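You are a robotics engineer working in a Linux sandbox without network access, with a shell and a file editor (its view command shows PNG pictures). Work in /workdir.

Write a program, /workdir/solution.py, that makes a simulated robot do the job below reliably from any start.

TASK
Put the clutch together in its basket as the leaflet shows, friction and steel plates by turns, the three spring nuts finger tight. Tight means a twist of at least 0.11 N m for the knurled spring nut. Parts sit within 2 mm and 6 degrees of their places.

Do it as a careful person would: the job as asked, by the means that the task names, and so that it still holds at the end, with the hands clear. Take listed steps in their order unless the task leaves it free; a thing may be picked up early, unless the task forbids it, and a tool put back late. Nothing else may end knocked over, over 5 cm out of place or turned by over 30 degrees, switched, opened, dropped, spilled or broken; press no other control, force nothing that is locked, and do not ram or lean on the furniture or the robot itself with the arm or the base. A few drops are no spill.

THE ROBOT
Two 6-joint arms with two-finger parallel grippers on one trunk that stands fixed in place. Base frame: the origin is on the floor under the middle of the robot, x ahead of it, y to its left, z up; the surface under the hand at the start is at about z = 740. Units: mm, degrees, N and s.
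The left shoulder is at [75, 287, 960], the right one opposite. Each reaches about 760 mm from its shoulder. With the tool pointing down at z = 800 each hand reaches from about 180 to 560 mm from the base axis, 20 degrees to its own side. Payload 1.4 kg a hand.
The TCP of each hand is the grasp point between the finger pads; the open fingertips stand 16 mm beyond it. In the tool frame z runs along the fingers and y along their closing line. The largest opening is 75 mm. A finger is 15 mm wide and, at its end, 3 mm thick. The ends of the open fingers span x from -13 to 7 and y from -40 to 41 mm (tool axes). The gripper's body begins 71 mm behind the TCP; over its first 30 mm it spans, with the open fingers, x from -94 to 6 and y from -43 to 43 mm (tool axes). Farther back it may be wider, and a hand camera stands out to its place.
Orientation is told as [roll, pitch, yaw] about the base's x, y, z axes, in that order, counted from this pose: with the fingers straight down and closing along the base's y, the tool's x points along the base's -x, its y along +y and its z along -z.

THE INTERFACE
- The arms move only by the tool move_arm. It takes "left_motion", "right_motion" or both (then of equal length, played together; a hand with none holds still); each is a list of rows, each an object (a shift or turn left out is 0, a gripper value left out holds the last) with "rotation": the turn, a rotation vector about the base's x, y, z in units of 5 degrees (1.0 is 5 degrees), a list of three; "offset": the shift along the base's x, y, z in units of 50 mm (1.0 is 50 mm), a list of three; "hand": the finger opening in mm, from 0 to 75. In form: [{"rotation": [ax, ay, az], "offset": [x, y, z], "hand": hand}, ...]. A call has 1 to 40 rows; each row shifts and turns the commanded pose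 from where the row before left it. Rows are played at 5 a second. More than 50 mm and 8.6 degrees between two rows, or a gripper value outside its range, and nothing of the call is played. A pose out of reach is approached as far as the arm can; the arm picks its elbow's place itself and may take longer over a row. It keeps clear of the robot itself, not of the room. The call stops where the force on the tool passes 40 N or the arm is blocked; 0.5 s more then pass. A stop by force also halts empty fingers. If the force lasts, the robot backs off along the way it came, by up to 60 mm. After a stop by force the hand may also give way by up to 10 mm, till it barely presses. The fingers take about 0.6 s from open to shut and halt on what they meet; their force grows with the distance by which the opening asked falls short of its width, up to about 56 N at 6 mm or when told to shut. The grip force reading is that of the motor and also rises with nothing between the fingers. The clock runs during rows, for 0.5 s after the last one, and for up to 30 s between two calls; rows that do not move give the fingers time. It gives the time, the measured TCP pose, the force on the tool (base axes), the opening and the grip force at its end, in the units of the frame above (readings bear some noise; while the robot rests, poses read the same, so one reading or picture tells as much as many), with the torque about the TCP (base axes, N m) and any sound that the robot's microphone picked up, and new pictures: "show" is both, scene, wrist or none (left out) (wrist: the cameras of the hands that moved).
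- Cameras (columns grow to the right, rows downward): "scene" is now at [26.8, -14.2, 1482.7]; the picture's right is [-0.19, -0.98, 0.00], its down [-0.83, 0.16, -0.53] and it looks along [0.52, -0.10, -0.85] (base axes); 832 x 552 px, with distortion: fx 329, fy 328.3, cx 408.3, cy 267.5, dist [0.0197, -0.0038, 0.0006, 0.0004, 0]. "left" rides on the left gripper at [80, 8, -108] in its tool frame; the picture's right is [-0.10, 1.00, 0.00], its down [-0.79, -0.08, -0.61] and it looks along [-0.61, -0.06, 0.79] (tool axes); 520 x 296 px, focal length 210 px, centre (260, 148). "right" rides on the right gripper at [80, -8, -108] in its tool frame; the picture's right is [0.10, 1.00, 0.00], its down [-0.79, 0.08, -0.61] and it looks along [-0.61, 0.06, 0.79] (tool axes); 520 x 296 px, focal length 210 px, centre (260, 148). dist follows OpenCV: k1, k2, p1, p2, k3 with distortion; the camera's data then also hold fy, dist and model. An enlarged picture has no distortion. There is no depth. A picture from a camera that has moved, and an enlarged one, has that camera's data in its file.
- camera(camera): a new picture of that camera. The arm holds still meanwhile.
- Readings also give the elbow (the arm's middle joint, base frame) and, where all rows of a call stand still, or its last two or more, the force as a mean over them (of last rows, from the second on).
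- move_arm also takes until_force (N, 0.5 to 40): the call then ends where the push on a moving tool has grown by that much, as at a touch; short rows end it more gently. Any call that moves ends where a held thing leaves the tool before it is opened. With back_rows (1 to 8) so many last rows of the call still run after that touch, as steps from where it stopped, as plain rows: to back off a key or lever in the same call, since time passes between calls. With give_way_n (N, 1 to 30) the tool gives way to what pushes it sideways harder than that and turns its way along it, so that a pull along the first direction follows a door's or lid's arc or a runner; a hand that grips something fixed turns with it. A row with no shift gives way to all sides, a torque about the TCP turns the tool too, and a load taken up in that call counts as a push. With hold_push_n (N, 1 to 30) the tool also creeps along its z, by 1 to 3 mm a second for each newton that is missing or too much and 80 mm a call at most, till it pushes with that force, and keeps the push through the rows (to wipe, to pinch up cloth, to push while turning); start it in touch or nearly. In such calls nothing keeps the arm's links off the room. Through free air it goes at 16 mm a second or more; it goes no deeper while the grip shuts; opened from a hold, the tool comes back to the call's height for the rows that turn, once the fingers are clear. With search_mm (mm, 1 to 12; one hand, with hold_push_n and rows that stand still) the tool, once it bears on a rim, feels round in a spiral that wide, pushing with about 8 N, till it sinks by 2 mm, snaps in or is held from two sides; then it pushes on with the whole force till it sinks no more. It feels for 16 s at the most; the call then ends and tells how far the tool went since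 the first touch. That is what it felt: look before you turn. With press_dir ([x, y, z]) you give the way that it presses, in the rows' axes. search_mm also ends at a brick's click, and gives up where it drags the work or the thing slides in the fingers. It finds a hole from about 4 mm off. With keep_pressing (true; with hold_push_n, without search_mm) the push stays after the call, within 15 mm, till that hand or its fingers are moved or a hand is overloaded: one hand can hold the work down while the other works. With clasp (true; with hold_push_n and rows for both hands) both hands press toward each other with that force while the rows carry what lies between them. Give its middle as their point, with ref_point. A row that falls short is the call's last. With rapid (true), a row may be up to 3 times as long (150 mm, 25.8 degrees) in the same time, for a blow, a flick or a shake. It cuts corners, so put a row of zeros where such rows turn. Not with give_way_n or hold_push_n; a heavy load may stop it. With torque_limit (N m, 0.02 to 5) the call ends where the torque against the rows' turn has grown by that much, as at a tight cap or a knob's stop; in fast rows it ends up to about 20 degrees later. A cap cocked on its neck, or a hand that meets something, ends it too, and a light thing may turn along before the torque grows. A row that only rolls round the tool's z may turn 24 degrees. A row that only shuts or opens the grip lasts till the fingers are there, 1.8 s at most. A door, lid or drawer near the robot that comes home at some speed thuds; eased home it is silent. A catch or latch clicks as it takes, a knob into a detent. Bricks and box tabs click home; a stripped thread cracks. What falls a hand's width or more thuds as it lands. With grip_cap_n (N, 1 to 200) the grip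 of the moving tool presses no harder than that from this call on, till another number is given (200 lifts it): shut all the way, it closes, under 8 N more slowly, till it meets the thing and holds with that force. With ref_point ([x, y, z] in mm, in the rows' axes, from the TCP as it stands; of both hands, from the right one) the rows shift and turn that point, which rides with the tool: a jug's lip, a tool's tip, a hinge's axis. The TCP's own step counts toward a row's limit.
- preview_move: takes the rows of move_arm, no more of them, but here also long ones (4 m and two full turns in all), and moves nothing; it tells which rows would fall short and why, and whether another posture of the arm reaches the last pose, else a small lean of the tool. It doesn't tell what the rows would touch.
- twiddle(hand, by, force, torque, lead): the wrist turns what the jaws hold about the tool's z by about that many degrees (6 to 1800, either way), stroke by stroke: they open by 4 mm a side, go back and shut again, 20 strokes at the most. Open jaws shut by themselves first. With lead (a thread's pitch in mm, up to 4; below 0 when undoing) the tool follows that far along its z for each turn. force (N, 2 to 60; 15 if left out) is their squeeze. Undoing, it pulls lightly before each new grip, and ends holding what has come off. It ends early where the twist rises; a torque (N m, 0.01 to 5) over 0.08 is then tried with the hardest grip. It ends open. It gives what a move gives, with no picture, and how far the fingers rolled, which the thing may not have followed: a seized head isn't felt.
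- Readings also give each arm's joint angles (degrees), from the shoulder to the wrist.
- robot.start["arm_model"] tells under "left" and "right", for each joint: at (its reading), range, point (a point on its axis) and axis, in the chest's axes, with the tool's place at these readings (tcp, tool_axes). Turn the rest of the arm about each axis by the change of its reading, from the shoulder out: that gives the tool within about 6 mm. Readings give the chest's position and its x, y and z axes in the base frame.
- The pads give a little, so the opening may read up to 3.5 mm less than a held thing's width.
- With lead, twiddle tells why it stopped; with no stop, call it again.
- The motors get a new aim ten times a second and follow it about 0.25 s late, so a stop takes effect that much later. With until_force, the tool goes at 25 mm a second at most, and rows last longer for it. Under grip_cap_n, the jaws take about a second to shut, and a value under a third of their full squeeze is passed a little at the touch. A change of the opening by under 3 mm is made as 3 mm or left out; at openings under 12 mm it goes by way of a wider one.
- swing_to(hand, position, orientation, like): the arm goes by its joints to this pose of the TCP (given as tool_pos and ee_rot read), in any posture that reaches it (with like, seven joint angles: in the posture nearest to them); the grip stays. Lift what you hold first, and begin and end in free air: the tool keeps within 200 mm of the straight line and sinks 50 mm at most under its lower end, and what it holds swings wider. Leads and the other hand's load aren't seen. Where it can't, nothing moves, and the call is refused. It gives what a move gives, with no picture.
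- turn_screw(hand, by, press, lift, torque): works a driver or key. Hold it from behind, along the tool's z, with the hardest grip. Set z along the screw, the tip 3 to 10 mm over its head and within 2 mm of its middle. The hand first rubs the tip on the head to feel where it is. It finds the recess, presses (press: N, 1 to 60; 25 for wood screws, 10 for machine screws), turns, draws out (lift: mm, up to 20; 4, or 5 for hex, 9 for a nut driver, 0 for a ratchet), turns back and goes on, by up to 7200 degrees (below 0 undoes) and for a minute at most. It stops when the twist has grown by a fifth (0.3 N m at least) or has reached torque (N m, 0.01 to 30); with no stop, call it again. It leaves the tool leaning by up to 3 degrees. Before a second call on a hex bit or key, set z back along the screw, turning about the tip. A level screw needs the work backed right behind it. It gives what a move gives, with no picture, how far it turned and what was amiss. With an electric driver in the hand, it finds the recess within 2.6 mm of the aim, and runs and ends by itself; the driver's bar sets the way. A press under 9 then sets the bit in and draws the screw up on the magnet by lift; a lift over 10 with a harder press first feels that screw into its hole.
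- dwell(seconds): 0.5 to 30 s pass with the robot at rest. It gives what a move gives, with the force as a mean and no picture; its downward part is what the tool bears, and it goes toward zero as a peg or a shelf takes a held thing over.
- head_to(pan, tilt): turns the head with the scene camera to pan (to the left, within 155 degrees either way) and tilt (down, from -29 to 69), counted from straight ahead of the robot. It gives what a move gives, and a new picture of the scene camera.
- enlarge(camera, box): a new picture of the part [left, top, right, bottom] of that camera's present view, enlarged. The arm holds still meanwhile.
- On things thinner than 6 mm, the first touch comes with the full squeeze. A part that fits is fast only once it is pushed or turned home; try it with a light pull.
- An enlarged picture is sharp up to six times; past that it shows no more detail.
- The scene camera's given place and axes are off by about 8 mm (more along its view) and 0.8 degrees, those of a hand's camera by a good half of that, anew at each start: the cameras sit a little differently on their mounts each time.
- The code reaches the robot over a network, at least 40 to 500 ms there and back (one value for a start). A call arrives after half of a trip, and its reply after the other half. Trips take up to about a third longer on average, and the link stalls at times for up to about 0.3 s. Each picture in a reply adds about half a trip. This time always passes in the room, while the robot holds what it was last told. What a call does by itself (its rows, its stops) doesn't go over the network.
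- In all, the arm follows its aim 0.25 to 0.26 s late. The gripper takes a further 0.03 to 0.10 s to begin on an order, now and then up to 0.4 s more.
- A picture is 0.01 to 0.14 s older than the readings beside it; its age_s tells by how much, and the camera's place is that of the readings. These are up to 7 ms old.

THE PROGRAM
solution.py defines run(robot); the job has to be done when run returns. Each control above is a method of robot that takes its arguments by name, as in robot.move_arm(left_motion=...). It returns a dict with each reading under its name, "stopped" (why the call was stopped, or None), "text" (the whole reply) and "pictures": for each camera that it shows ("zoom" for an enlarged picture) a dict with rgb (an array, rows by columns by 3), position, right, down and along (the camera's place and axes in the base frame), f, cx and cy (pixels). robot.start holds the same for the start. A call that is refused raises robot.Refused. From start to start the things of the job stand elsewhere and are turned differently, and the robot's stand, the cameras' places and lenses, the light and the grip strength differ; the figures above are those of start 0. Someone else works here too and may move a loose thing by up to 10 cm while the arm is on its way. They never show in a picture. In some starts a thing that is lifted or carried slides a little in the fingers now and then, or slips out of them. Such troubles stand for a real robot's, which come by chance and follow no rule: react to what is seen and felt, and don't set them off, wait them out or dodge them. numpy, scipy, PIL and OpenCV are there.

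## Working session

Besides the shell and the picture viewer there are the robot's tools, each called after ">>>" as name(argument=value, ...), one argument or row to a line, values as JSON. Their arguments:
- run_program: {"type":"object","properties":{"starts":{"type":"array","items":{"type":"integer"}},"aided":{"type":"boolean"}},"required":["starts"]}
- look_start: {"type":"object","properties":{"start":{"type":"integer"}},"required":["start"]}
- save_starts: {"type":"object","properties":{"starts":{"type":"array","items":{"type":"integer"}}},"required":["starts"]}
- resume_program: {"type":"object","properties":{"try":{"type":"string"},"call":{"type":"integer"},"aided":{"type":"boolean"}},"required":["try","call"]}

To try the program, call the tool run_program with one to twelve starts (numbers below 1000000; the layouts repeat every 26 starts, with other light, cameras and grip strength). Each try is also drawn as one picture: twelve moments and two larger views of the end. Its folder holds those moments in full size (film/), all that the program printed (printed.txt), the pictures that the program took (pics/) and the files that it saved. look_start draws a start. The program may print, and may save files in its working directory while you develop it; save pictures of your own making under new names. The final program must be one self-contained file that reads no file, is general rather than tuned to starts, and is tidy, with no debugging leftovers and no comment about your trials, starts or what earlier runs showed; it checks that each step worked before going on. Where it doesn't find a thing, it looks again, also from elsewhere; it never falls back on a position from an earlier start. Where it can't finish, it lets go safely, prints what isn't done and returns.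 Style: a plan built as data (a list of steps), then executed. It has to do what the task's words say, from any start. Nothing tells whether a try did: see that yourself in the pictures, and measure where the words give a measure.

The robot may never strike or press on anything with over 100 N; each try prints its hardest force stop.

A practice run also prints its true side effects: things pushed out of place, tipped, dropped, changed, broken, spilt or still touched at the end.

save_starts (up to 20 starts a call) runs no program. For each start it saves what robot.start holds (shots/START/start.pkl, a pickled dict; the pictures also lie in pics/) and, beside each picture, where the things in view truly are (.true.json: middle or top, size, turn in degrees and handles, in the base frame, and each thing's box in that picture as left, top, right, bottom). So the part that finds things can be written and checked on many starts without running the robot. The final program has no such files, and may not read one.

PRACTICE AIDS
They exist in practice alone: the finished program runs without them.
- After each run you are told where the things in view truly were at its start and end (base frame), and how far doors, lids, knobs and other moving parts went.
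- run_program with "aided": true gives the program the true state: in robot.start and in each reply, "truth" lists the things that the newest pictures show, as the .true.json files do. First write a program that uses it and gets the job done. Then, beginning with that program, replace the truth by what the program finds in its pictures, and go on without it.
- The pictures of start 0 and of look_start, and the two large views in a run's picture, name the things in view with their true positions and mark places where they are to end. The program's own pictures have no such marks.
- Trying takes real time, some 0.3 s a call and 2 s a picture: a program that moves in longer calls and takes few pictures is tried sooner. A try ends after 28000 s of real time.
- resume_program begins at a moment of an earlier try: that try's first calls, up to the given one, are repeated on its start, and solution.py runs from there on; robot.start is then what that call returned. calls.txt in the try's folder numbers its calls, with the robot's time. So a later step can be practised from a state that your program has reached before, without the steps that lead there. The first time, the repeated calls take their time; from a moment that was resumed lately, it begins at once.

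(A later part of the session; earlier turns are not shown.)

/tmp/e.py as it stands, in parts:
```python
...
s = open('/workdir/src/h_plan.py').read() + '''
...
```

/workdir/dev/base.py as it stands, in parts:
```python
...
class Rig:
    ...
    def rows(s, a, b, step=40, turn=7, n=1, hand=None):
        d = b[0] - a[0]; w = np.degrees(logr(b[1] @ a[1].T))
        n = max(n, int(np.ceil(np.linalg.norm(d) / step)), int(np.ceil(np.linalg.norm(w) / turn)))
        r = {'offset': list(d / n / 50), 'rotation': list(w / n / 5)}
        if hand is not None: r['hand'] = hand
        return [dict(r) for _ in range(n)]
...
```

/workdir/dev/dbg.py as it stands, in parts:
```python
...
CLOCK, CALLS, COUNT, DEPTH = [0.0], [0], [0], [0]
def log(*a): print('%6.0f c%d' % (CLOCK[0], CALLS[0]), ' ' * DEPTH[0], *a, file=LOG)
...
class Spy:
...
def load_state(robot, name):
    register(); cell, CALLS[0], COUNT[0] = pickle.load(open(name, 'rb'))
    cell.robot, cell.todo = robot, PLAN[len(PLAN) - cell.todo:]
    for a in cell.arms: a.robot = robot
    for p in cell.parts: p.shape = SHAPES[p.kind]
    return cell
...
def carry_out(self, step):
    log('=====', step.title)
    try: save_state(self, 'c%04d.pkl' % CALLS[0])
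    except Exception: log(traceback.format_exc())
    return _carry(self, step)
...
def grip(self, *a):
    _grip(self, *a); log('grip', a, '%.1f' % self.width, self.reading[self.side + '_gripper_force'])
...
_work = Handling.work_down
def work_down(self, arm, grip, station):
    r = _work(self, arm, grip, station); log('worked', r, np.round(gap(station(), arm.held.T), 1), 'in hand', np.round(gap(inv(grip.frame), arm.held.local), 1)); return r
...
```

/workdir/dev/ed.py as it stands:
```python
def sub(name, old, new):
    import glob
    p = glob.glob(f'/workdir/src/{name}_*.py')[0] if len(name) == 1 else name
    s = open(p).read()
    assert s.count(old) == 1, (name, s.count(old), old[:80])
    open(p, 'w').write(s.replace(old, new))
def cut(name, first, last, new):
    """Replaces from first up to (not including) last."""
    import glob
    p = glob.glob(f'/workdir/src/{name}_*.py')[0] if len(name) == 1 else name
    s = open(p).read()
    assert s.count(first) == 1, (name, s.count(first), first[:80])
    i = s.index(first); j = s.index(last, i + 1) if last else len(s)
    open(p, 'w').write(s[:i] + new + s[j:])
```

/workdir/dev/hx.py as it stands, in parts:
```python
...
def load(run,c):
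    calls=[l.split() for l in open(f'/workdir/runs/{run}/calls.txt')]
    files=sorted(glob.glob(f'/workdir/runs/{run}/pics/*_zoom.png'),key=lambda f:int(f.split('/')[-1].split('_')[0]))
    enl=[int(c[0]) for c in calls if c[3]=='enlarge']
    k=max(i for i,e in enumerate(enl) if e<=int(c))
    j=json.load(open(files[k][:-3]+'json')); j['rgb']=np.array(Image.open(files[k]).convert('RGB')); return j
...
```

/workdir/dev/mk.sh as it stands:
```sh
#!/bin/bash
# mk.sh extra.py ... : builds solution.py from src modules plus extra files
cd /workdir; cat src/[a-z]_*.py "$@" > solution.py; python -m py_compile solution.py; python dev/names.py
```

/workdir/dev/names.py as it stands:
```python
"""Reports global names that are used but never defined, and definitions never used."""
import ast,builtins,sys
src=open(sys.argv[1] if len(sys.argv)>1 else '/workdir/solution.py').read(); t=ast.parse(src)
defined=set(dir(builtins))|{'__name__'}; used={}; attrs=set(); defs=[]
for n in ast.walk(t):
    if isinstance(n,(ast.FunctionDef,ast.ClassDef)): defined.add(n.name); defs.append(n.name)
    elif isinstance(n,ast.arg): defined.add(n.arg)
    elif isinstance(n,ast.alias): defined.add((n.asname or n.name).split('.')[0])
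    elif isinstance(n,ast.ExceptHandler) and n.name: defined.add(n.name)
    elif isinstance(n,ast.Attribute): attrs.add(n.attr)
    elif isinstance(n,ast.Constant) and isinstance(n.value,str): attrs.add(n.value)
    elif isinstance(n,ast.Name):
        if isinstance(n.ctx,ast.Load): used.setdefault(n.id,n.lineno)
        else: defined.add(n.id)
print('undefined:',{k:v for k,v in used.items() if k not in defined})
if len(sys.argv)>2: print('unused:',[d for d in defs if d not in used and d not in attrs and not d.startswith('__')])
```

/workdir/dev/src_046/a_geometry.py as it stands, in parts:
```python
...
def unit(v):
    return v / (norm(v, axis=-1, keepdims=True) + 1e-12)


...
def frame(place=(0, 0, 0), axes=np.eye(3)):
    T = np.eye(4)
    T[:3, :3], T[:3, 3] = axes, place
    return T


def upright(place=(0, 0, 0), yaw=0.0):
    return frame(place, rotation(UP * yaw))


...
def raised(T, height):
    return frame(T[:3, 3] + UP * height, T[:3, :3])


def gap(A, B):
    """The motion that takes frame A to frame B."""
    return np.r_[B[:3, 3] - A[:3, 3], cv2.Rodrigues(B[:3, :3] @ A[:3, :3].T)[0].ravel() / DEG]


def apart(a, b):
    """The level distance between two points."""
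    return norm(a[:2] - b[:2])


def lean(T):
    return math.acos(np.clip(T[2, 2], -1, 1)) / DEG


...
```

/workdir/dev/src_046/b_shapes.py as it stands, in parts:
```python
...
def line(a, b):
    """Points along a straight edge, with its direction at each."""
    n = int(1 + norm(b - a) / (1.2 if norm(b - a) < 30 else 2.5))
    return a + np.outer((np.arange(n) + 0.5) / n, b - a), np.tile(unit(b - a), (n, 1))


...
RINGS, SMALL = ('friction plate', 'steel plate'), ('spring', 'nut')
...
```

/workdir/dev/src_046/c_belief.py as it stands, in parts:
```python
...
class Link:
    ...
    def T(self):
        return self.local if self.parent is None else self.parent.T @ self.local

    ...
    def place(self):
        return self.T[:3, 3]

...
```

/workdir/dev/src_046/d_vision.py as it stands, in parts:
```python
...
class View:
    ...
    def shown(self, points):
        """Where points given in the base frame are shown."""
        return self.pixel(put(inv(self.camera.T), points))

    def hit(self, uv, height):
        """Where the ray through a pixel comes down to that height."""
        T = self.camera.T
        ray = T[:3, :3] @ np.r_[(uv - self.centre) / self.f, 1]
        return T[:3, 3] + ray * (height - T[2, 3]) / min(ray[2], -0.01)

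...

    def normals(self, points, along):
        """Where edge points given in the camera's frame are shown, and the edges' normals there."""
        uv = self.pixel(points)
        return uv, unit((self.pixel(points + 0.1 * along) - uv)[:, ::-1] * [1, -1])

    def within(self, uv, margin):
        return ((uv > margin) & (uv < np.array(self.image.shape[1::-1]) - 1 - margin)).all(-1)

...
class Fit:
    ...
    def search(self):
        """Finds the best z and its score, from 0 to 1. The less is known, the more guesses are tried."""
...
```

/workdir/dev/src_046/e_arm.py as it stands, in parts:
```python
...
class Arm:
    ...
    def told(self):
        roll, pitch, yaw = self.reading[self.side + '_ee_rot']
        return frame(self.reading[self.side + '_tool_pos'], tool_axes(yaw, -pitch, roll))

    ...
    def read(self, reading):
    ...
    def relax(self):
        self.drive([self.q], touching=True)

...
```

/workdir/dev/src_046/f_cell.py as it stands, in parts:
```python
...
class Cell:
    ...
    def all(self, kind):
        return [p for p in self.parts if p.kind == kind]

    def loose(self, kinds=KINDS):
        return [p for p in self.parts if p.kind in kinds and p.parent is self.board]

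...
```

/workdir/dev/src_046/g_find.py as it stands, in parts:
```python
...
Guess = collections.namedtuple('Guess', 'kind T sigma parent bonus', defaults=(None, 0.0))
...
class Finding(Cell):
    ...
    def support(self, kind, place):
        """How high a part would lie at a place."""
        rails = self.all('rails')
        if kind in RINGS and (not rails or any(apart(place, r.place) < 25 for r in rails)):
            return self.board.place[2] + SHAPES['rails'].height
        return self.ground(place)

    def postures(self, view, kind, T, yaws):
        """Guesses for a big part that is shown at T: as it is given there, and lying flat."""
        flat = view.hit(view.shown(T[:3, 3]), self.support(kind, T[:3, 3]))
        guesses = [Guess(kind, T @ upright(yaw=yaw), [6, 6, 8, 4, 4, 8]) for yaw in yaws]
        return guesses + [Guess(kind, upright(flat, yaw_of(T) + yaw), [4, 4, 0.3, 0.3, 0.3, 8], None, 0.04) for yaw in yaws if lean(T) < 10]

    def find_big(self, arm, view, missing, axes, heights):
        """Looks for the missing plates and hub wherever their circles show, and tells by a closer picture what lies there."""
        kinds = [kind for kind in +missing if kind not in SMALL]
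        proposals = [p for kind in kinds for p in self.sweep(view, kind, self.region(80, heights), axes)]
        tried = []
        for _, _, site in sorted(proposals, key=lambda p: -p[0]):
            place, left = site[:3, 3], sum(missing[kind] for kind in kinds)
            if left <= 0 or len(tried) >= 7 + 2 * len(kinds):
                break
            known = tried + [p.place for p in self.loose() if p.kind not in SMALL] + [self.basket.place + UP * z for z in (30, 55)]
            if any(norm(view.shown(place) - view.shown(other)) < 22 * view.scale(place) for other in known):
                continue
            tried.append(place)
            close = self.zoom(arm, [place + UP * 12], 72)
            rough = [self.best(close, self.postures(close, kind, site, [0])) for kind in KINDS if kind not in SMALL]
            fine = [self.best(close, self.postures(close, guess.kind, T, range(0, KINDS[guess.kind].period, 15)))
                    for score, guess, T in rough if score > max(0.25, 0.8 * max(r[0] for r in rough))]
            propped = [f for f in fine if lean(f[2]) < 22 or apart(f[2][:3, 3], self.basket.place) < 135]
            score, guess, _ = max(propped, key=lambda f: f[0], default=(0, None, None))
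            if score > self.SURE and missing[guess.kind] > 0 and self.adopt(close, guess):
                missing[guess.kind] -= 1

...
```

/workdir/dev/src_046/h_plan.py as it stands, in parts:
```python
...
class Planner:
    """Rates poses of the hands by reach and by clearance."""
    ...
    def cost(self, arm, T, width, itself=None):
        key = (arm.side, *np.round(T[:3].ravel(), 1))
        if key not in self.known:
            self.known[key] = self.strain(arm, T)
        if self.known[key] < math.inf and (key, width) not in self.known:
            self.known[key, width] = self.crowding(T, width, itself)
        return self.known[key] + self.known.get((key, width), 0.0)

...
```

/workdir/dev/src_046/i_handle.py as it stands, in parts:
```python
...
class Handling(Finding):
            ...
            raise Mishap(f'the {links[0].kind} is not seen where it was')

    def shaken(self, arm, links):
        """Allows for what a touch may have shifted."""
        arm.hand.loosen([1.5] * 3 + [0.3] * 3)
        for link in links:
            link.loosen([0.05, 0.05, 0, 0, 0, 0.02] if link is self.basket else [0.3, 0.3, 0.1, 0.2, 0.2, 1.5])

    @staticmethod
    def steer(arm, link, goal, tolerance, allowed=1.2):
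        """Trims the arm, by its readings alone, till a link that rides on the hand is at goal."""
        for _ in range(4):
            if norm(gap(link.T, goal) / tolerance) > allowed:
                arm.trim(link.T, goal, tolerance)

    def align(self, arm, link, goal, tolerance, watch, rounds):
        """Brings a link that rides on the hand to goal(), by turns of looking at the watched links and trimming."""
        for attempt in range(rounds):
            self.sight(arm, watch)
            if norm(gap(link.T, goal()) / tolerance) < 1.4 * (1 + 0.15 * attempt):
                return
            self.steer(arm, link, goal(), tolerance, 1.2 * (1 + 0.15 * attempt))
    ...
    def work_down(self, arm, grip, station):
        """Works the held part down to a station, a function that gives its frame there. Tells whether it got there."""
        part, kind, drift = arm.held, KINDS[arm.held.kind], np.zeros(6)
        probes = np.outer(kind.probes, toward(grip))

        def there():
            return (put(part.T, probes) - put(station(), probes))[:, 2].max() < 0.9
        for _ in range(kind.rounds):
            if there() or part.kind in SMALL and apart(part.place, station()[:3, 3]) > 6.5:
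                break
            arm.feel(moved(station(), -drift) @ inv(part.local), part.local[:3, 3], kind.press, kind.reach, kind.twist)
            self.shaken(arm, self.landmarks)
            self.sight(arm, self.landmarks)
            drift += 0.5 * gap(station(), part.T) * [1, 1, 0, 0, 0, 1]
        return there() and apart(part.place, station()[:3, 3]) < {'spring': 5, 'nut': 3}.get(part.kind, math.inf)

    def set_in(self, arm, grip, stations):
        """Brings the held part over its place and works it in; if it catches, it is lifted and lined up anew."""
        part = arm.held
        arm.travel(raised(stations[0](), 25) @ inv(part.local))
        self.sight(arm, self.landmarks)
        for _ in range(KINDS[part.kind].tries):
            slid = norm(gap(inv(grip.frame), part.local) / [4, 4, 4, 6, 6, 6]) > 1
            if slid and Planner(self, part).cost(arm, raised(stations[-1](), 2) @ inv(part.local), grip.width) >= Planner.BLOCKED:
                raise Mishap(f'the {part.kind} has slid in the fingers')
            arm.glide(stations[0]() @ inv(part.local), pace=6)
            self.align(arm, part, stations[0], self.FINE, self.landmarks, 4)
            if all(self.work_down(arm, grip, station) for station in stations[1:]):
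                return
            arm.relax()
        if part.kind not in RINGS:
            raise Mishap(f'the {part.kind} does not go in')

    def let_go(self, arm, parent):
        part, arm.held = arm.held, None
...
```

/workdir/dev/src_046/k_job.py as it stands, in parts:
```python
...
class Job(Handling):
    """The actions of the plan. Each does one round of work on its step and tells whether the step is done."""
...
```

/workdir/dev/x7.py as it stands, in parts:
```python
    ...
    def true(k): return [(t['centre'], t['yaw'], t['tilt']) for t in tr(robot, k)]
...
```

```bash
cd /workdir && awk '/===== put in friction plate 2/{f=1} f' runs/046_start18/log.txt | awk '{c=substr($2,2)+0} c>=202 && c<=336' | grep -v -E "STOCK (spring|nut|steel|pressure)|best of [0-9]+ (spring|nut|hub|pressure|steel)" | cut -c1-170 | head -90; ls runs/046_start18/pics | awk -F_ '$1>290 && $1<390' | grep png | tr '\n' ' '
```

```text
   329 c202   fit 89 z 1.1 0.1s basket 0.52 n207 [-0.4 -0.7  0.1  0.  -0.  -0.1] hub 0.52 n80 [-0.4 -0.7  0.1  0.  -0.  -0.1]
   329 c202   aligned friction plate [ 0.6 -0.4  0.8 -0.7 -0.3 -0.4]
   329 c202   feel [-0.4 -0.2 -8.3  0.7  0.3  0.4] (1.2, 1.8, 1.3)
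   337 c204   fit 90 z 2.2 0.0s friction plate 0.28 n219 [ 0.  -0.2 -0.1  0.   0.1 -0.6]
   337 c204   fit 91 z 1.6 0.2s friction plate 0.45 n243 [ 0.   2.7 -3.3 -0.3  4.3  1.6]
   337 c205   fit 92 z 1.2 0.2s basket 0.50 n139 [ 1.   1.4 -0.3 -0.2  0.1  0.2] hub 0.49 n56 [ 0.9  1.4 -0.5 -0.2 -0.   0.3]
   337 c205   feel [ 0.5  1.4 -2.3 -0.6  1.1 -6.6] (1.2, 1.8, 1.3)
   346 c207   fit 93 z 3.4 0.0s friction plate 0.29 n235 [0.1 0.1 0.  0.3 0.  1.1]
   346 c207   fit 94 z 1.6 0.1s friction plate 0.61 n237 [ 0.3  0.3  3.2  0.6 -3.9  2.1]
   346 c208   fit 95 z 1.7 0.2s basket 0.51 n225 [-3.5 -2.4  1.   0.5 -0.2 -0.3] hub 0.49 n103 [-3.2 -2.3  1.3  0.5 -0.2 -0.3]
   346 c208   feel [ -0.1  -3.  -11.1  -1.1   2.4   6.1] (1.2, 1.8, 1.3)
   354 c210   fit 96 z 0.8 0.0s friction plate 0.25 n221 [ 0.  -0.1  0.  -0.  -0.  -0.1]
   354 c210   fit 97 z 1.1 0.2s friction plate 0.55 n242 [ 0.5  2.1  1.1  0.2 -1.4  2.9]
   354 c211   fit 98 z 0.8 0.1s basket 0.49 n164 [-0.1  1.1  0.1 -0.1  0.   0.2] hub 0.47 n63 [-0.3  1.2  0.  -0.1 -0.3  0.3]
   354 c211   worked False [-2.1 -2.2  4.1  1.6 -1.7 -0.8] in hand [-5.  -0.  -1.8 -2.7  0.3  7.7]
   358 c214   fit 99 z 0.9 0.0s friction plate 0.49 n246 [-0.3 -0.  -0.4 -0.1 -0.1 -0. ]
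   358 c215   fit 100 z 1.8 0.1s basket 0.51 n253 [ 1.4  0.3 -0.4  0.  -0.1 -0.2] hub 0.51 n104 [ 1.5  0.3 -0.5  0.  -0.4 -0.1]
   364 c220   fit 101 z 1.4 0.0s friction plate 0.47 n246 [-0.1  0.2 -0.1 -0.1 -0.1  0.2]
   364 c221   fit 102 z 2.0 0.1s basket 0.49 n165 [-1.   1.   1.3 -0.1 -0.   0.2] hub 0.47 n61 [-1.1  1.   1.1 -0.1 -0.1  0.2]
   370 c226   fit 103 z 0.4 0.0s friction plate 0.48 n242 [-0.  -0.  -0.   0.  -0.   0.1]
   370 c227   fit 104 z 0.7 0.1s basket 0.46 n186 [-0.1 -0.1 -0.2 -0.  -0.   0.1] hub 0.45 n71 [-0.1 -0.  -0.3  0.  -0.1  0.1]
   376 c232   fit 105 z 1.0 0.0s friction plate 0.50 n240 [-0.   0.1 -0.1 -0.2  0.   0.2]
   376 c233   fit 106 z 0.7 0.1s basket 0.49 n243 [-0.1 -0.2  0.1  0.1 -0.  -0.1] hub 0.48 n93 [-0.1 -0.2  0.   0.1 -0.1 -0.1]
   381 c237   aligned friction plate [-0.  -0.2 -0.6  0.5 -1.5  1. ]
   381 c237   feel [ 0.1  1.2 -5.6 -0.5  1.5 -1. ] (1.2, 1.8, 1.3)
   388 c239   fit 107 z 0.9 0.0s friction plate 0.20 n218 [ 0.  -0.   0.   0.3 -0.   0.1]
   388 c239   fit 108 z 2.7 0.2s friction plate 0.37 n240 [ 0.9  7.5  2.8 -0.2 -1.3  7.5]
   388 c240   fit 109 z 1.1 0.1s basket 0.51 n199 [-0.6  1.3  0.8  0.1 -0.1  0. ] hub 0.48 n54 [-0.6  1.3  0.8  0.1 -0.4  0. ]
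   388 c240   feel [-1.1 -0.  -1.5 -3.4  6.4  1.1] (1.2, 1.8, 1.3)
   397 c242   fit 110 z 1.5 0.0s friction plate 0.20 n233 [ 0.1  0.2  0.2 -0.3  0.2  0.1]
   397 c242   fit 111 z 1.5 0.2s friction plate 0.52 n247 [ 0.3  1.5  0.5  1.2 -0.2  3.2]
   397 c243   fit 112 z 1.5 0.2s basket 0.46 n132 [-1.3  1.7  1.9 -0.2 -0.2  0.1] hub 0.46 n47 [-1.4  1.8  1.6 -0.2 -0.1  0.1]
   397 c243   feel [ 1.1 -1.3 -1.4 -2.   2.7 -0.9] (1.2, 1.8, 1.3)
   402 c244   STOPPED stopped in row 11 (left hand): the held thing left the tool; the commanded pose is now the measured one
   402 c244   !! set_in Mishap stopped in row 11 (left hand): the held thing left the tool; the commanded pose is now the measured one
   402 c244  clear
   404 c245   grip (6.0,) 6.0 0.0
   406 c246  take_stock put in friction plate 2
   412 c248   survey None . .
   412 c250    best of 2 friction plate 0.25 (482.9 -410.8 747.8 | 1.6 lean 0.2) 0.5s
   412 c250    fit 113 z 0.6 0.1s pressure plate 0.60 n410 [ 0.1  0.   0.1 -0.2 -1.  -1.3]
   412 c251    best of 2 friction plate 0.28 (665.5 -214.6 757.5 | 18.2 lean 0.4) 0.5s
   412 c251    fit 114 z 1.9 0.1s steel plate 0.61 n299 [  0.   -0.    0.   -0.1  -8.6 -12.3]
   412 c252    best of 2 friction plate 0.58 (669.7 246.4 757.6 | -0.2 lean 0.2) 0.1s
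   412 c252    best of 8 friction plate 0.63 (670.0 246.5 757.4 | 59.8 lean 0.1) 0.8s
   412 c252    fit 115 z 2.0 0.1s friction plate 0.59 n357 [ -0.1  -0.    0.2  -0.2  -8.6 -12.3]
   412 c253    best of 2 friction plate 0.22 (892.2 -407.1 740.1 | 1.5 lean 0.5) 0.4s
   412 c254    best of 2 friction plate 0.24 (889.5 -368.3 739.7 | 5.3 lean 0.2) 0.4s
   412 c255    best of 2 friction plate 0.22 (880.4 -295.2 731.6 | -2.8 lean 7.6) 0.4s
   412 c256    best of 2 friction plate 0.13 (691.1 -384.9 748.5 | 1.5 lean 0.1) 0.4s
   412 c257    best of 2 friction plate 0.21 (906.8 -178.6 739.9 | 22.1 lean 0.2) 0.4s
   412 c258    best of 2 friction plate 0.12 (573.0 260.9 748.6 | 1.5 lean 0.2) 0.4s
   412 c259    best of 2 friction plate 0.19 (902.8 -69.1 739.7 | 23.3 lean 0.1) 0.4s
   412 c260    best of 2 friction plate 0.17 (805.3 -375.1 739.9 | -2.8 lean 0.1) 0.5s
   412 c261    best of 2 friction plate 0.13 (806.5 -229.2 739.7 | -0.7 lean 0.1) 0.4s
   412 c262    best of 2 friction plate 0.11 (470.5 267.4 748.6 | 2.6 lean 0.1) 0.4s
   412 c263    best of 1 friction plate 0.67 (760.6 -332.7 794.9 | 7.3 lean 43.6) 0.2s
   412 c263    best of 4 friction plate 0.64 (760.2 -332.4 795.2 | 7.7 lean 43.9) 0.3s
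   412 c264    best of 1 friction plate 0.19 (632.3 -347.0 808.3 | -15.5 lean 43.1) 0.2s
   412 c265    best of 1 friction plate 0.18 (630.1 231.4 760.1 | -2.9 lean 32.4) 0.2s
   412 c266    best of 1 friction plate 0.15 (622.7 -207.7 764.2 | -4.8 lean 35.1) 0.2s
   412 c267    best of 1 friction plate 0.14 (486.5 247.4 754.4 | -4.8 lean 46.7) 0.2s
   412 c268    best of 1 friction plate 0.14 (496.2 259.4 761.9 | 7.3 lean 33.3) 0.2s
   412 c269    best of 1 friction plate 0.14 (498.0 97.9 765.5 | 6.8 lean 34.5) 0.2s
   412 c270    best of 1 friction plate 0.63 (891.8 -351.9 803.9 | -2.6 lean 38.6) 0.1s
   412 c270    best of 4 friction plate 0.64 (892.8 -352.1 803.1 | 28.5 lean 38.6) 0.3s
   412 c271    best of 1 friction plate 0.22 (866.9 -391.3 756.7 | 11.7 lean 21.5) 0.2s
   412 c272    fit 116 z 0.3 0.0s spring 0.88 n69 [-0.5  0.3 -0.1  0.   0.  -0. ]
   412 c273    fit 117 z 0.2 0.0s spring 0.92 n69 [-0.3  0.5 -0.4  0.  -0.   0. ]
   412 c274    fit 118 z 0.4 0.0s spring 0.81 n69 [ 0.1  0.1 -0.   0.1  0.  -0. ]
   412 c275    fit 119 z 1.3 0.0s nut 0.70 n124 [-0.3 -5.1 -4.2  0.   0.  -0. ]
   412 c276    fit 120 z 1.2 0.0s nut 0.64 n126 [ 3.  -3.3  2.2 -0.  -0.  -0. ]
   412 c277    fit 121 z 0.8 0.0s nut 0.65 n125 [ 0.9 -3.2 -2.1 -0.   0.  -0. ]
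   493 c279   anchor jump [-3.3 -1.7 -4.1 -0.5  0.8 -0.1]
   493 c280   fit 122 z 2.2 0.1s basket 0.44 n242 [-1.6  0.2  0.3  0.1 -0.3 -0. ] hub 0.39 n249 [-1.9  0.1  0.4  0.   0.4 -0.1]
   493 c280   inspect right put in friction plate 2
   493 c281    fit 123 z 0.7 0.1s basket 0.45 n243 [ 0.1 -0.1  0.1  0.  -0.1  0. ] hub 0.39 n251 [-0.  -0.1 -0.  -0.   0.6 -0.1]
   493 c282    best of 20 friction plate 0.38 (653.0 -59.9 791.0 | 45.6 lean 0.2) 3.2s
   508 c286   survey left . [friction plate]
   508 c288    best of 2 friction plate 0.21 (695.9 -388.8 730.0 | -9.7 lean 16.0) 0.4s
   508 c289    best of 2 friction plate 0.16 (699.7 -395.1 741.6 | 5.2 lean 1.0) 0.4s
   508 c290    best of 2 friction plate 0.14 (707.1 -309.0 747.2 | -1.0 lean 0.2) 0.4s
   508 c291    best of 2 friction plate 0.26 (478.4 -406.4 755.7 | -11.0 lean 1.0) 0.3s
   508 c292    best of 2 friction plate 0.16 (678.7 -366.6 759.5 | 5.3 lean 6.7) 0.4s
   508 c293    best of 2 friction plate 0.18 (803.7 -370.7 741.9 | 1.9 lean 0.3) 0.4s
   508 c294    best of 2 friction plate 0.13 (595.4 -394.2 751.1 | 5.3 lean 0.9) 0.4s
   508 c295    best of 2 friction plate 0.11 (698.4 48.6 752.1 | -11.4 lean 0.5) 0.4s
   508 c296    best of 2 friction plate 0.22 (853.3 -53.6 741.5 | -3.1 lean 0.6) 0.3s
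   508 c297    best of 1 friction plate 0.43 (726.0 136.2 757.4 | -0.3 lean 34.4) 0.2s
   508 c298    best of 1 friction plate 0.37 (725.3 73.1 758.0 | 0.6 lean 34.5) 0.2s
292_zoom.png 293_zoom.png 294_zoom.png 295_zoom.png 296_zoom.png 297_zoom.png 298_zoom.png 300_zoom.png 301_zoom.png 302_zoom.png 303_zoom.png 304_zoom.png 305_zoom.png 306_zoom.png 307_zoom.png 309_zoom.png 310_zoom.png 311_zoom.png 312_zoom.png 313_zoom.png 314_zoom.png 315_zoom.png 316_zoom.png 317_zoom.png 318_zoom.png 319_zoom.png 323_zoom.png 324_zoom.png 325_zoom.png 330_zoom.png 331_zoom.png 332_zoom.png 333_zoom.png 334_zoom.png 335_zoom.png 337_zoom.png 338_zoom.png 339_zoom.png 340_zoom.png 341_zoom.png 342_zoom.png 343_zoom.png 344_zoom.png 345_zoom.png 346_zoom.png 347_zoom.png 348_zoom.png 350_zoom.png 353_zoom.png 354_zoom.png 355_zoom.png 356_zoom.png 357_zoom.png 358_zoom.png 359_zoom.png 360_zoom.png 361_zoom.png 362_zoom.png 363_zoom.png 365_zoom.png 366_zoom.png 367_zoom.png 368_zoom.png 369_zoom.png 370_zoom.png 371_zoom.png 372_zoom.png 377_zoom.png 378_zoom.png 379_zoom.png 381_zoom.png 382_zoom.png 383_zoom.png 388_zoom.png 
```

```bash
cd /workdir && sed -n '/def sweep/,/def region/p' src/g_find.py; cat dev/mont.py; ls runs/046_start18/pics/*.png | wc -l; grep -c enlarge runs/046_start18/calls.txt; cat dev/pic.py
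```

```text
    def sweep(self, view, kind, places, axes):
        """Slides a part's big circles over the view, round each of the places. Gives scores and frames, best first."""
        circles = [s.edges()[1] for s in SHAPES[kind].solids if type(s) is Round and s.r > 25]
        points, along = (np.vstack(a)[::len(circles) + 1] for a in zip(*circles))
        back, found = inv(view.camera.T), []
        for place in places:
            middle, reach = view.shown(place), 50 * view.scale(place)
            for R in axes if view.within(middle, 0) and reach < 150 else ():
                T = back @ frame(place, R)
                score, shift = view.slide(*view.normals(put(T, points), along @ T[:3, :3].T), reach)
                k = np.unravel_index(score.argmax(), score.shape)
                found.append((float(score[k]), kind, frame(view.hit(middle + shift[k], place[2]), R)))
        return sorted(found, key=lambda f: -f[0])

    def region(self, step, heights=(0,)):
import sys
from PIL import Image
def mont(files,cols,out='/workdir/pics/a.png',scale=1,rot=False):
    ims=[Image.open(f).convert('RGB') if isinstance(f,str) else Image.fromarray(f) for f in files]
    if rot: ims=[m.rotate(180) for m in ims]
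    ims=[m.resize((int(m.width*scale),int(m.height*scale)),Image.LANCZOS) for m in ims]
    w=max(m.width for m in ims);h=max(m.height for m in ims)
    W=Image.new('RGB',(w*cols,h*((len(ims)+cols-1)//cols)))
    for i,m in enumerate(ims): W.paste(m,((i%cols)*w,(i//cols)*h))
    W.save(out)
if __name__=='__main__':
    a=sys.argv; mont(a[4:],int(a[1]),scale=float(a[2]),rot=a[3]=='r')
485
482
"""pic.py run cols scale call... : montage of the raw pictures that were taken at these calls (rotated unless from the scene camera)"""
import sys,glob,json
sys.path.insert(0,'/workdir/dev')
from mont import mont
from PIL import Image
import numpy as np
run,cols,scale=sys.argv[1],int(sys.argv[2]),float(sys.argv[3])
calls=[l.split() for l in open(f'/workdir/runs/{run}/calls.txt')]
files=sorted(glob.glob(f'/workdir/runs/{run}/pics/*_zoom.png'),key=lambda f:int(f.split('/')[-1].split('_')[0]))
enl=[int(c[0]) for c in calls if c[3]=='enlarge']
ims=[]
for c in sys.argv[4:]:
    k=max(i for i,e in enumerate(enl) if e<=int(c))
    im=np.array(Image.open(files[k]).convert('RGB')); im=(255*(im/255.)**.7).astype('u1')
    j=json.load(open(files[k][:-3]+'json'))
    ims.append(im if im.shape[0]/im.shape[1]>.62 else im[::-1,::-1])
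mont(ims,cols,scale=scale)
```

```bash
cd /workdir && python dev/pic.py 046_start18 2 0.9 243 282 249 399 && awk '/===== put in friction plate 2/{f=1} f' runs/046_start18/log.txt | awk '{c=substr($2,2)+0} c>=298 && c<=460' | grep -E "survey|best of [0-9]+ friction plate 0.[4-9]|fit [0-9]+ .*friction plate 0.[0-9]+ n[0-9]+ .*\]$" | grep -v "^ *\(6[2-9]\|7[0-6]\)" | cut -c1-150 | head -40
```

```text
   508 c299    best of 1 friction plate 0.44 (615.3 -419.0 760.6 | 3.2 lean 30.9) 0.3s
   508 c300    best of 1 friction plate 0.44 (653.2 -422.0 758.8 | -4.3 lean 30.9) 0.2s
   508 c301    best of 1 friction plate 0.53 (728.1 36.1 756.1 | 0.1 lean 34.4) 0.1s
   508 c301    best of 4 friction plate 0.49 (728.3 36.3 756.1 | 30.5 lean 34.3) 0.7s
   508 c302    best of 1 friction plate 0.51 (720.8 109.9 761.1 | 1.6 lean 34.3) 0.1s
   508 c302    best of 4 friction plate 0.52 (721.3 112.4 760.6 | 47.5 lean 34.4) 0.5s
   508 c303    best of 4 friction plate 0.55 (727.2 -311.1 760.9 | 59.7 lean 34.3) 0.9s
   508 c305    best of 1 friction plate 0.41 (445.2 -390.4 803.7 | -1.6 lean 29.6) 0.1s
   508 c305    best of 4 friction plate 0.41 (445.7 -391.1 803.1 | 44.2 lean 29.6) 0.3s
   556 c307   survey left . [friction plate]
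   556 c318    best of 1 friction plate 0.51 (718.3 231.8 759.4 | -0.0 lean 34.6) 0.1s
   556 c318    best of 4 friction plate 0.55 (718.5 233.0 759.2 | 23.7 lean 34.6) 0.4s
   556 c319    best of 1 friction plate 0.40 (654.2 -201.3 799.0 | -0.8 lean 34.6) 0.2s
   556 c319    best of 4 friction plate 0.55 (655.1 -200.6 802.0 | 17.3 lean 34.5) 0.4s
   556 c320    best of 1 friction plate 0.54 (771.9 -257.4 758.2 | 10.9 lean 33.2) 0.1s
   556 c322    best of 1 friction plate 0.54 (783.8 -293.8 751.2 | 6.9 lean 33.1) 0.1s
   556 c322    best of 4 friction plate 0.59 (789.9 -291.7 747.2 | 12.6 lean 33.1) 0.3s
   556 c323    best of 1 friction plate 0.52 (765.2 -222.5 761.8 | 11.5 lean 33.0) 0.1s
   556 c323    best of 4 friction plate 0.57 (766.5 -225.3 761.0 | 19.3 lean 33.1) 0.3s
   556 c324    best of 4 friction plate 0.48 (732.4 -342.4 747.5 | 7.2 lean 34.5) 1.0s
   556 c325    best of 1 friction plate 0.46 (702.4 -107.5 799.8 | 2.0 lean 32.8) 0.1s
   556 c325    best of 4 friction plate 0.52 (702.7 -106.6 799.4 | 47.8 lean 33.0) 0.5s
   556 c326    best of 1 friction plate 0.46 (716.3 263.7 761.1 | -0.2 lean 34.5) 0.1s
   613 c330   survey right . [friction plate]
   613 c336    best of 2 friction plate 0.45 (671.3 248.0 753.9 | -0.4 lean 0.4) 0.1s
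   613 c336    best of 8 friction plate 0.58 (668.6 245.1 756.0 | -0.4 lean 0.3) 0.4s
   613 c336    fit 124 z 2.0 0.1s friction plate 0.60 n160 [  1.1   0.3   2.4   0.4 -10.4  10.8]
   781 c426   survey None . .
   781 c437    best of 8 friction plate 0.49 (636.9 -102.0 773.2 | 3.4 lean 3.0) 0.8s
   781 c437    fit 166 z 2.7 0.1s friction plate 0.49 n186 [ -4.   -0.3 -17.2  -1.2  -4.    1.9]
   781 c441    best of 1 friction plate 0.67 (763.5 -336.5 792.4 | 6.9 lean 43.7) 0.2s
   781 c441    best of 4 friction plate 0.67 (763.8 -331.1 791.9 | 22.0 lean 43.8) 0.3s
   781 c442    best of 4 friction plate 0.40 (649.6 249.3 740.6 | -8.2 lean 50.0) 0.9s
   781 c449    best of 1 friction plate 0.62 (892.9 -354.2 803.4 | -7.7 lean 38.5) 0.1s
   781 c449    best of 4 friction plate 0.64 (894.5 -352.9 802.1 | 24.6 lean 38.5) 0.3s
   868 c460    best of 20 friction plate 0.59 (658.7 -57.3 810.8 | 54.8 lean 2.6) 2.6s
   868 c460    fit 177 z 2.8 0.1s friction plate 0.59 n340 [-2.9 -2.   6.5  1.9 10.  -2.3]
```

View /workdir/pics/a.png

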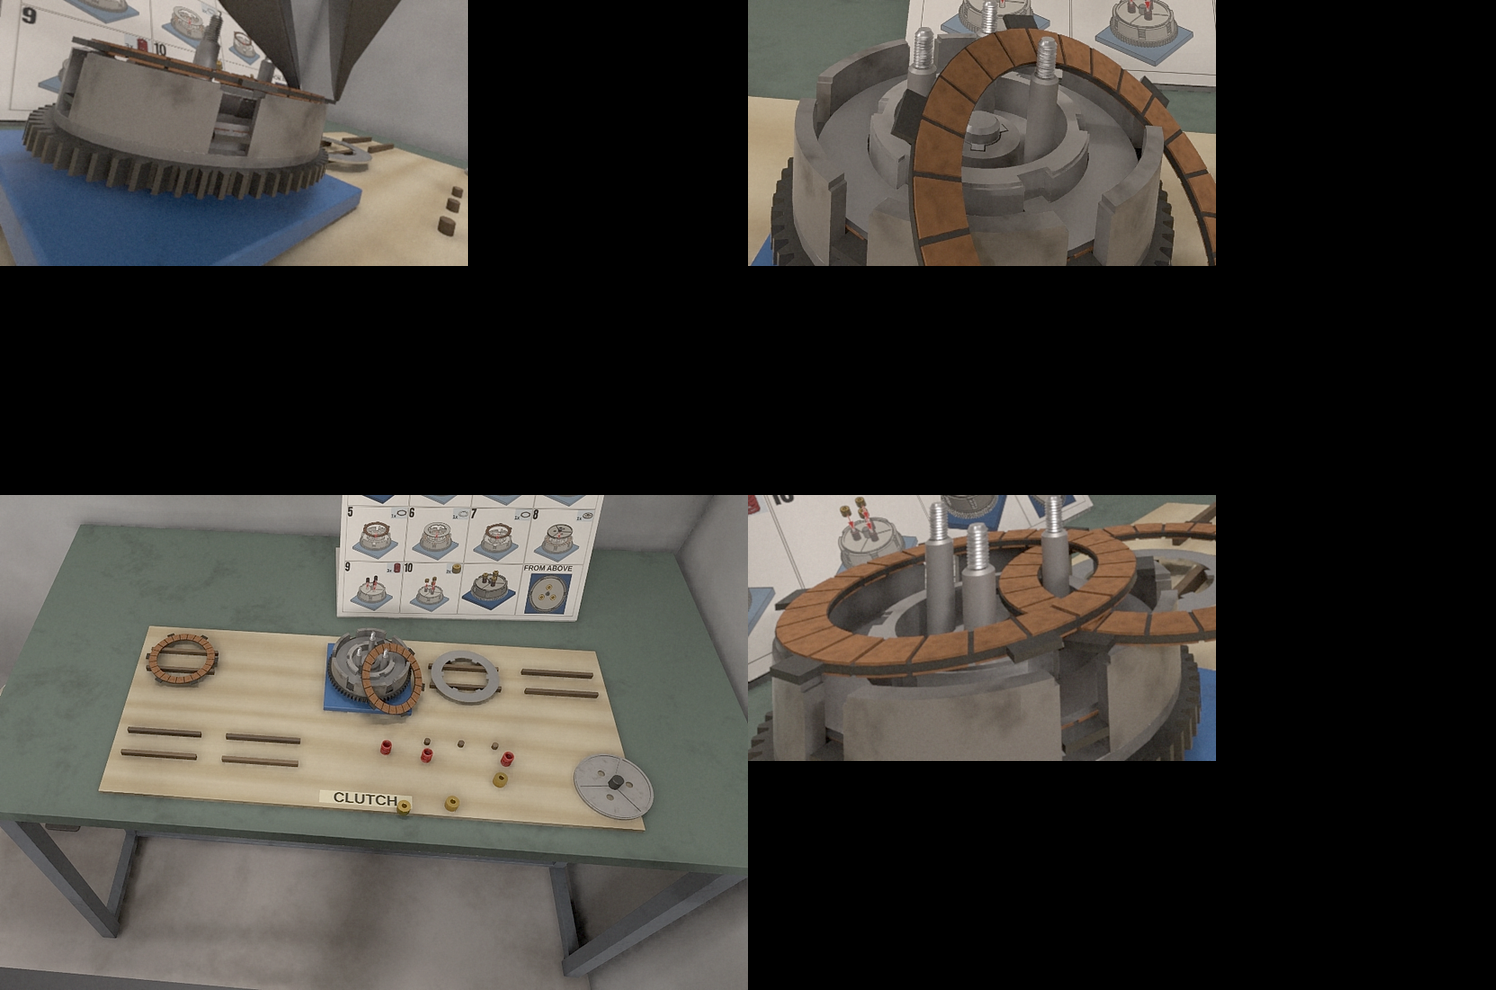

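```bash
cd /workdir && cat > dev/z4.py <<'E'
import glob,re,sys,collections,numpy as np
tab=collections.defaultdict(list)
for f in sorted(sum((glob.glob(f'runs/{r}_*/log.txt') for r in sys.argv[1:]),[])):
    cur=None;rows=[]
    for l in open(f):
        m=re.search(r'take Move\(\S+ (.*?)\(.*\) (\w+) tilt (\d+) open (\d+)',l)
        if m: cur=dict(run=f.split('/')[1],kind=m[1],tilt=int(m[3]),op=int(m[4]),w=[],end='',lies=None); rows.append(cur)
        if not cur: continue
        m=re.search(r'worked (\w+) \[(.*)\] in hand \[(.*)\]',l)
        if m: cur['w'].append((m[1][0],np.linalg.norm(np.array(m[3].split(),float)/[4,4,4,6,6,6])))
        if '!! set_in' in l: cur['end']=l.split('Mishap')[1].strip()[:60]
        m=re.search(r'LIES \[(.*)\]',l)
        if m and cur['lies'] is None: cur['lies']=float(m[1].split()[2])
    for c in rows:
        if c['kind']=='friction plate':
            tab[c['tilt'],c['op']].append(c)
            if c['end'] or any(w[1]>1 for w in c['w']): print(c['run'],c['tilt'],c['op'],' '.join('%s%.1f'%w for w in c['w']),c['lies'],c['end'][-32:])
for k in sorted(tab): print(k,len(tab[k]),'first try',sum(1 for c in tab[k] if c['w'] and all(w[0]=='T' for w in c['w'])),'seated',sum(1 for c in tab[k] if c['lies'] is not None and c['lies']<1.6))
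E
python dev/z4.py 032 034 040 046; for s in $(seq 0 24); do python - <<E
import json
for c in ('scene','left','right'):
    t=[t for t in json.load(open('shots/$s/pics/000_%s.true.json'%c))['things'] if t['name']=='clutch parts board']
    if t: print($s,int(t[0]['centre'][0]+70),int(t[0]['centre'][1]),end=' | '); break
E
done
```

```text
032_start10 46 28 T1.3 T1.3 0.1 
032_start10 46 28 T1.2 T1.2 0.3 
032_start11 46 28 T0.2 F0.3 F2.2 0.6 
032_start12 41 28  None on plate has slid in the fingers
032_start12 41 28  None : the held thing left the tool; 
032_start26 46 28 T1.3 T1.6 0.5 
032_start28 41 28 T0.4 F1.1 None on plate has slid in the fingers
032_start28 41 28 T0.4 F0.8 T0.9 T1.1 0.1 
032_start32 46 28 F1.2 T2.0 F2.1 0.7 
032_start9 46 28 T0.5 F1.2 T1.0 T1.0 0.6 
034_start34 41 28  None on plate has slid in the fingers
034_start34 41 28 T0.6 F0.9 T1.1 T1.2 0.2 
034_start35 46 28 F2.7 None on plate has slid in the fingers
034_start36 46 28 T0.6 F0.8 T0.7 T1.1 0.0 
034_start36 46 28 F4.2 None on plate has slid in the fingers
034_start36 46 28 T0.4 F0.7 T1.5 T1.5 -0.9 
034_start53 41 28  None : the held thing left the tool; 
034_start53 41 28  None on plate has slid in the fingers
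034_start54 41 28 T1.1 F1.3 None on plate has slid in the fingers
034_start54 41 28 T0.7 F0.6 T1.1 F1.1 1.3 
034_start55 35 28  None on plate has slid in the fingers
034_start55 41 28 T1.0 T1.0 0.6 
040_start61 41 28 T1.0 T1.0 0.3 
040_start79 41 28 T0.5 F0.6 T1.4 F1.7 9.4 
040_start81 41 28 T0.4 F2.0 T1.8 T1.8 0.2 
040_start83 41 28 T0.4 F0.6 T0.8 T1.7 0.3 
040_start84 46 28 T0.2 F0.2 F1.6 8.4 
046_start18 54 28 F1.9 None ): the held thing left the tool;
046_start18 50 28 F1.6 F2.9 17.0 
046_start18 46 28 F1.4 15.4  basket is not seen where it was
046_start18 46 28  None on plate is not seen in the hand
046_start221 54 28 T0.3 F0.9 T0.9 T1.1 0.7 
046_start222 41 28 T0.6 F0.8 T0.9 F1.1 0.4 
046_start223 35 28 T0.3 F0.4 F1.1 7.5 
046_start225 41 28 T1.0 T1.0 0.8 
046_start226 46 28 T0.5 F1.7 None on plate has slid in the fingers
046_start226 54 28  None on plate has slid in the fingers
046_start226 54 28 T0.4 F0.2 T0.6 F1.7 0.5 
046_start226 54 28 T0.3 T1.6 0.7 
046_start227 41 28 T0.4 F0.4 T1.3 F1.4 0.5 
046_start228 41 28 T0.6 T1.7 0.2 
046_start23 35 28 F1.3 T1.4 T1.4 0.3 
046_start230 41 28 T0.6 F0.6 T1.0 F1.1 0.5 
046_start232 41 28 T0.4 T1.3 0.1 
046_start232 41 28 T0.8 T1.7 0.3 
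046_start232 41 28 T1.1 F0.7 T1.0 T0.9 3.7 
(28, 28) 3 first try 3 seated 3
(35, 28) 23 first try 19 seated 20
(41, 28) 83 first try 56 seated 70
(46, 28) 48 first try 24 seated 35
(50, 28) 5 first try 3 seated 4
(54, 28) 7 first try 1 seated 3
0 565 -50 | 1 615 0 | 2 565 0 | 3 515 -100 | 4 565 -100 | 5 565 0 | 6 615 -50 | 7 615 0 | 8 615 0 | 9 615 -100 | 10 615 -100 | 11 615 50 | 12 565 0 | 13 615 -100 | 14 565 100 | 15 515 -50 | 16 565 -100 | 17 615 100 | 18 665 -50 | 19 565 -50 | 20 565 0 | 21 515 0 | 22 565 50 | 23 615 100 | 24 615 0 | 
```

```bash
cd /workdir && PYTHONPATH=dev python - <<'E'
from ed import sub
sub('d','''    def normals(self, points, along):''','''    def faces(self, T):
        """Whether a flat thing at this frame shows its face; seen edge-on, it would fit any straight line."""
        return abs(unit(T[:3, 3] - self.camera.place) @ T[:3, 2]) > 0.3

    def normals(self, points, along):''')
sub('g','''            for R in axes if view.within(middle, 0) and reach < 150 else ():
''','''            for R in [R for R in axes if view.within(middle, 0) and reach < 150 and view.faces(frame(place, R))]:
''')
sub('g','''        """Guesses for a big part that is shown at T: as it is given there, and lying flat."""
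        flat = view.hit(view.shown(T[:3, 3]), self.support(kind, T[:3, 3]))
        guesses = [Guess(kind, T @ upright(yaw=yaw), [6, 6, 8, 4, 4, 8]) for yaw in yaws]
''','''        """Guesses for a big part that is shown at T: as it is given there, propped up by the basket, and lying flat."""
        uv = view.shown(T[:3, 3])
        flat, *higher = (view.hit(uv, z) for z in (self.support(kind, T[:3, 3]), *(self.board.place[2] + np.array([35, 60]))))
        places = [T[:3, 3]] + [p for p in higher if apart(p, self.basket.place) < 115 and abs(p[2] - T[2, 3]) > 8]
        guesses = [Guess(kind, frame(place, T[:3, :3]) @ upright(yaw=yaw), [6, 6, 8, 4, 4, 8]) for place in places for yaw in yaws]
''')
sub('g','''            propped = [f for f in fine if lean(f[2]) < 22 or apart(f[2][:3, 3], self.basket.place) < 135]
            score, guess, _ = max(propped, key=lambda f: f[0], default=(0, None, None))
''','''            score, guess, _ = max((f for f in fine if self.credible(close, f[2])), key=lambda f: f[0], default=(0, None, None))
''')
sub('g','''    def find_big(self''','''    def credible(self, view, T):
        """Whether a big part can lie at T: not where a known one lies, and steeply only against the basket."""
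        fresh = all(apart(T[:3, 3], p.place) > 15 for p in self.loose() + [self.basket] if p.kind not in SMALL)
        return fresh and view.faces(T) and (lean(T) < 22 or apart(T[:3, 3], self.basket.place) < 135)

    def find_big(self''')
sub('i','''    def work_down(self''','''    @staticmethod
    def slid(part, grip):
        """How far the held part has slid in the fingers: from 1 on it matters, and from 2 on it may soon slip out."""
        return norm(gap(inv(grip.frame), part.local) / [4, 4, 4, 6, 6, 6])

    def work_down(self''')
sub('i','''            if there() or part.kind in SMALL and apart(part.place, station()[:3, 3]) > 6.5:
                break
''','''            astray = part.kind in SMALL and apart(part.place, station()[:3, 3]) > 6.5
            if there() or astray or part.kind in RINGS and self.slid(part, grip) > 2:
                break
''')
sub('i','''            slid = norm(gap(inv(grip.frame), part.local) / [4, 4, 4, 6, 6, 6]) > 1
            if slid and Planner(self, part).cost(arm, raised(stations[-1](), 2) @ inv(part.local), grip.width) >= Planner.BLOCKED:
''','''            goal = raised(stations[-1](), 2) @ inv(part.local)
            if self.slid(part, grip) > 1 and Planner(self, part).cost(arm, goal, grip.width) >= Planner.BLOCKED:
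''')
sub('i','''                return
            arm.relax()
''','''                return
            arm.relax()
            if part.kind in RINGS and self.slid(part, grip) > 1.5:
                break
''')
sub('i','''        """Brings the held part over its place and works it in; if it catches, it is lifted and lined up anew."""''',
'''        """Brings the held part over its place and works it in; if it catches, it is lifted and lined up anew.

        A plate that keeps catching, or has slid far in the fingers, is left lying round the studs."""''')
E
cat > dev/z1.py <<'E'
def run(robot):
    try:
        job = load_state(Spy(robot), '/workdir/runs/046_start18/c0173.pkl')
        CALLS[0] = 246
        for a in job.arms: a.read(robot.start); a.command = a.told()
        job.touched, job.surveyed = True, False
        job.todo = job.todo[:]
        Job.MISHAPS = 3
        print(job.carry_out(job.todo[0]))
    except BaseException: log(traceback.format_exc()); raise
E
dev/mk.sh dev/dbg.py dev/z1.py
```

```text
undefined: {}
```

>>> resume_program(
  try="046_start18",
  call=246,
)

```text
start 18: the program ran to its end; ended at 1052 s after 342 calls; force stops 0; side effects: none; picture: runs/047_start18/film.png
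truly, at the start (base frame, mm): clutch hub middle [659.0, 108.0, 775.0], turned -154.0 degrees; friction plate middle [680.0, 255.0, 760.0], turned -90.0 degrees; steel clutch plate middle [680.0, -205.0, 759.0], turned -90.0 degrees; friction plate middle [515.0, 255.0, 760.0], turned -90.0 degrees; steel clutch plate middle [680.0, -355.0, 759.0], turned -90.0 degrees; friction plate middle [515.0, 105.0, 760.0], turned -90.0 degrees; pressure plate middle [496.0, -400.0, 759.0], turned 66.0 degrees; clutch spring middle [530.0, -78.0, 759.0], turned 52.0 degrees; clutch spring middle [521.0, -137.0, 759.0], turned -115.0 degrees; clutch spring middle [524.0, -253.0, 759.0], turned 134.0 degrees; knurled spring nut middle [434.0, -102.0, 755.0], turned -152.0 degrees; knurled spring nut middle [446.0, -169.0, 755.0], turned 128.0 degrees; knurled spring nut middle [490.0, -240.0, 755.0], turned -90.0 degrees; clutch parts board middle [595.0, -50.0, 749.0], turned -90.0 degrees; clutch basket middle [665.0, -50.0, 778.0], turned -90.0 degrees
truly, at the end (base frame, mm): clutch hub middle [665.0, -50.0, 811.0], turned 150.0 degrees; friction plate middle [518.0, 254.0, 760.0], turned -150.0 degrees; steel clutch plate middle [680.0, -205.0, 759.0], turned -90.0 degrees; friction plate middle [665.0, -50.0, 796.0], turned -150.0 degrees; steel clutch plate middle [665.0, -50.0, 793.0], turned -30.0 degrees; friction plate middle [665.0, -51.0, 791.0], turned -90.0 degrees; clutch spring middle [530.0, -78.0, 759.0], turned 52.0 degrees; clutch spring middle [521.0, -137.0, 759.0], turned -115.0 degrees; clutch spring middle [524.0, -253.0, 759.0], turned 134.0 degrees; knurled spring nut middle [434.0, -102.0, 755.0], turned -152.0 degrees; knurled spring nut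 middle [446.0, -169.0, 755.0], turned 128.0 degrees; knurled spring nut middle [490.0, -240.0, 755.0], turned -90.0 degrees; clutch basket middle [665.0, -50.0, 778.0], turned -90.0 degrees; clutch parts board middle [595.0, -50.0, 749.0], turned -90.0 degrees; leaflet middle [920.0, -200.0, 873.0], turned -87.0 degrees
put in friction plate 2: the friction plate is not seen in the hand
True
```

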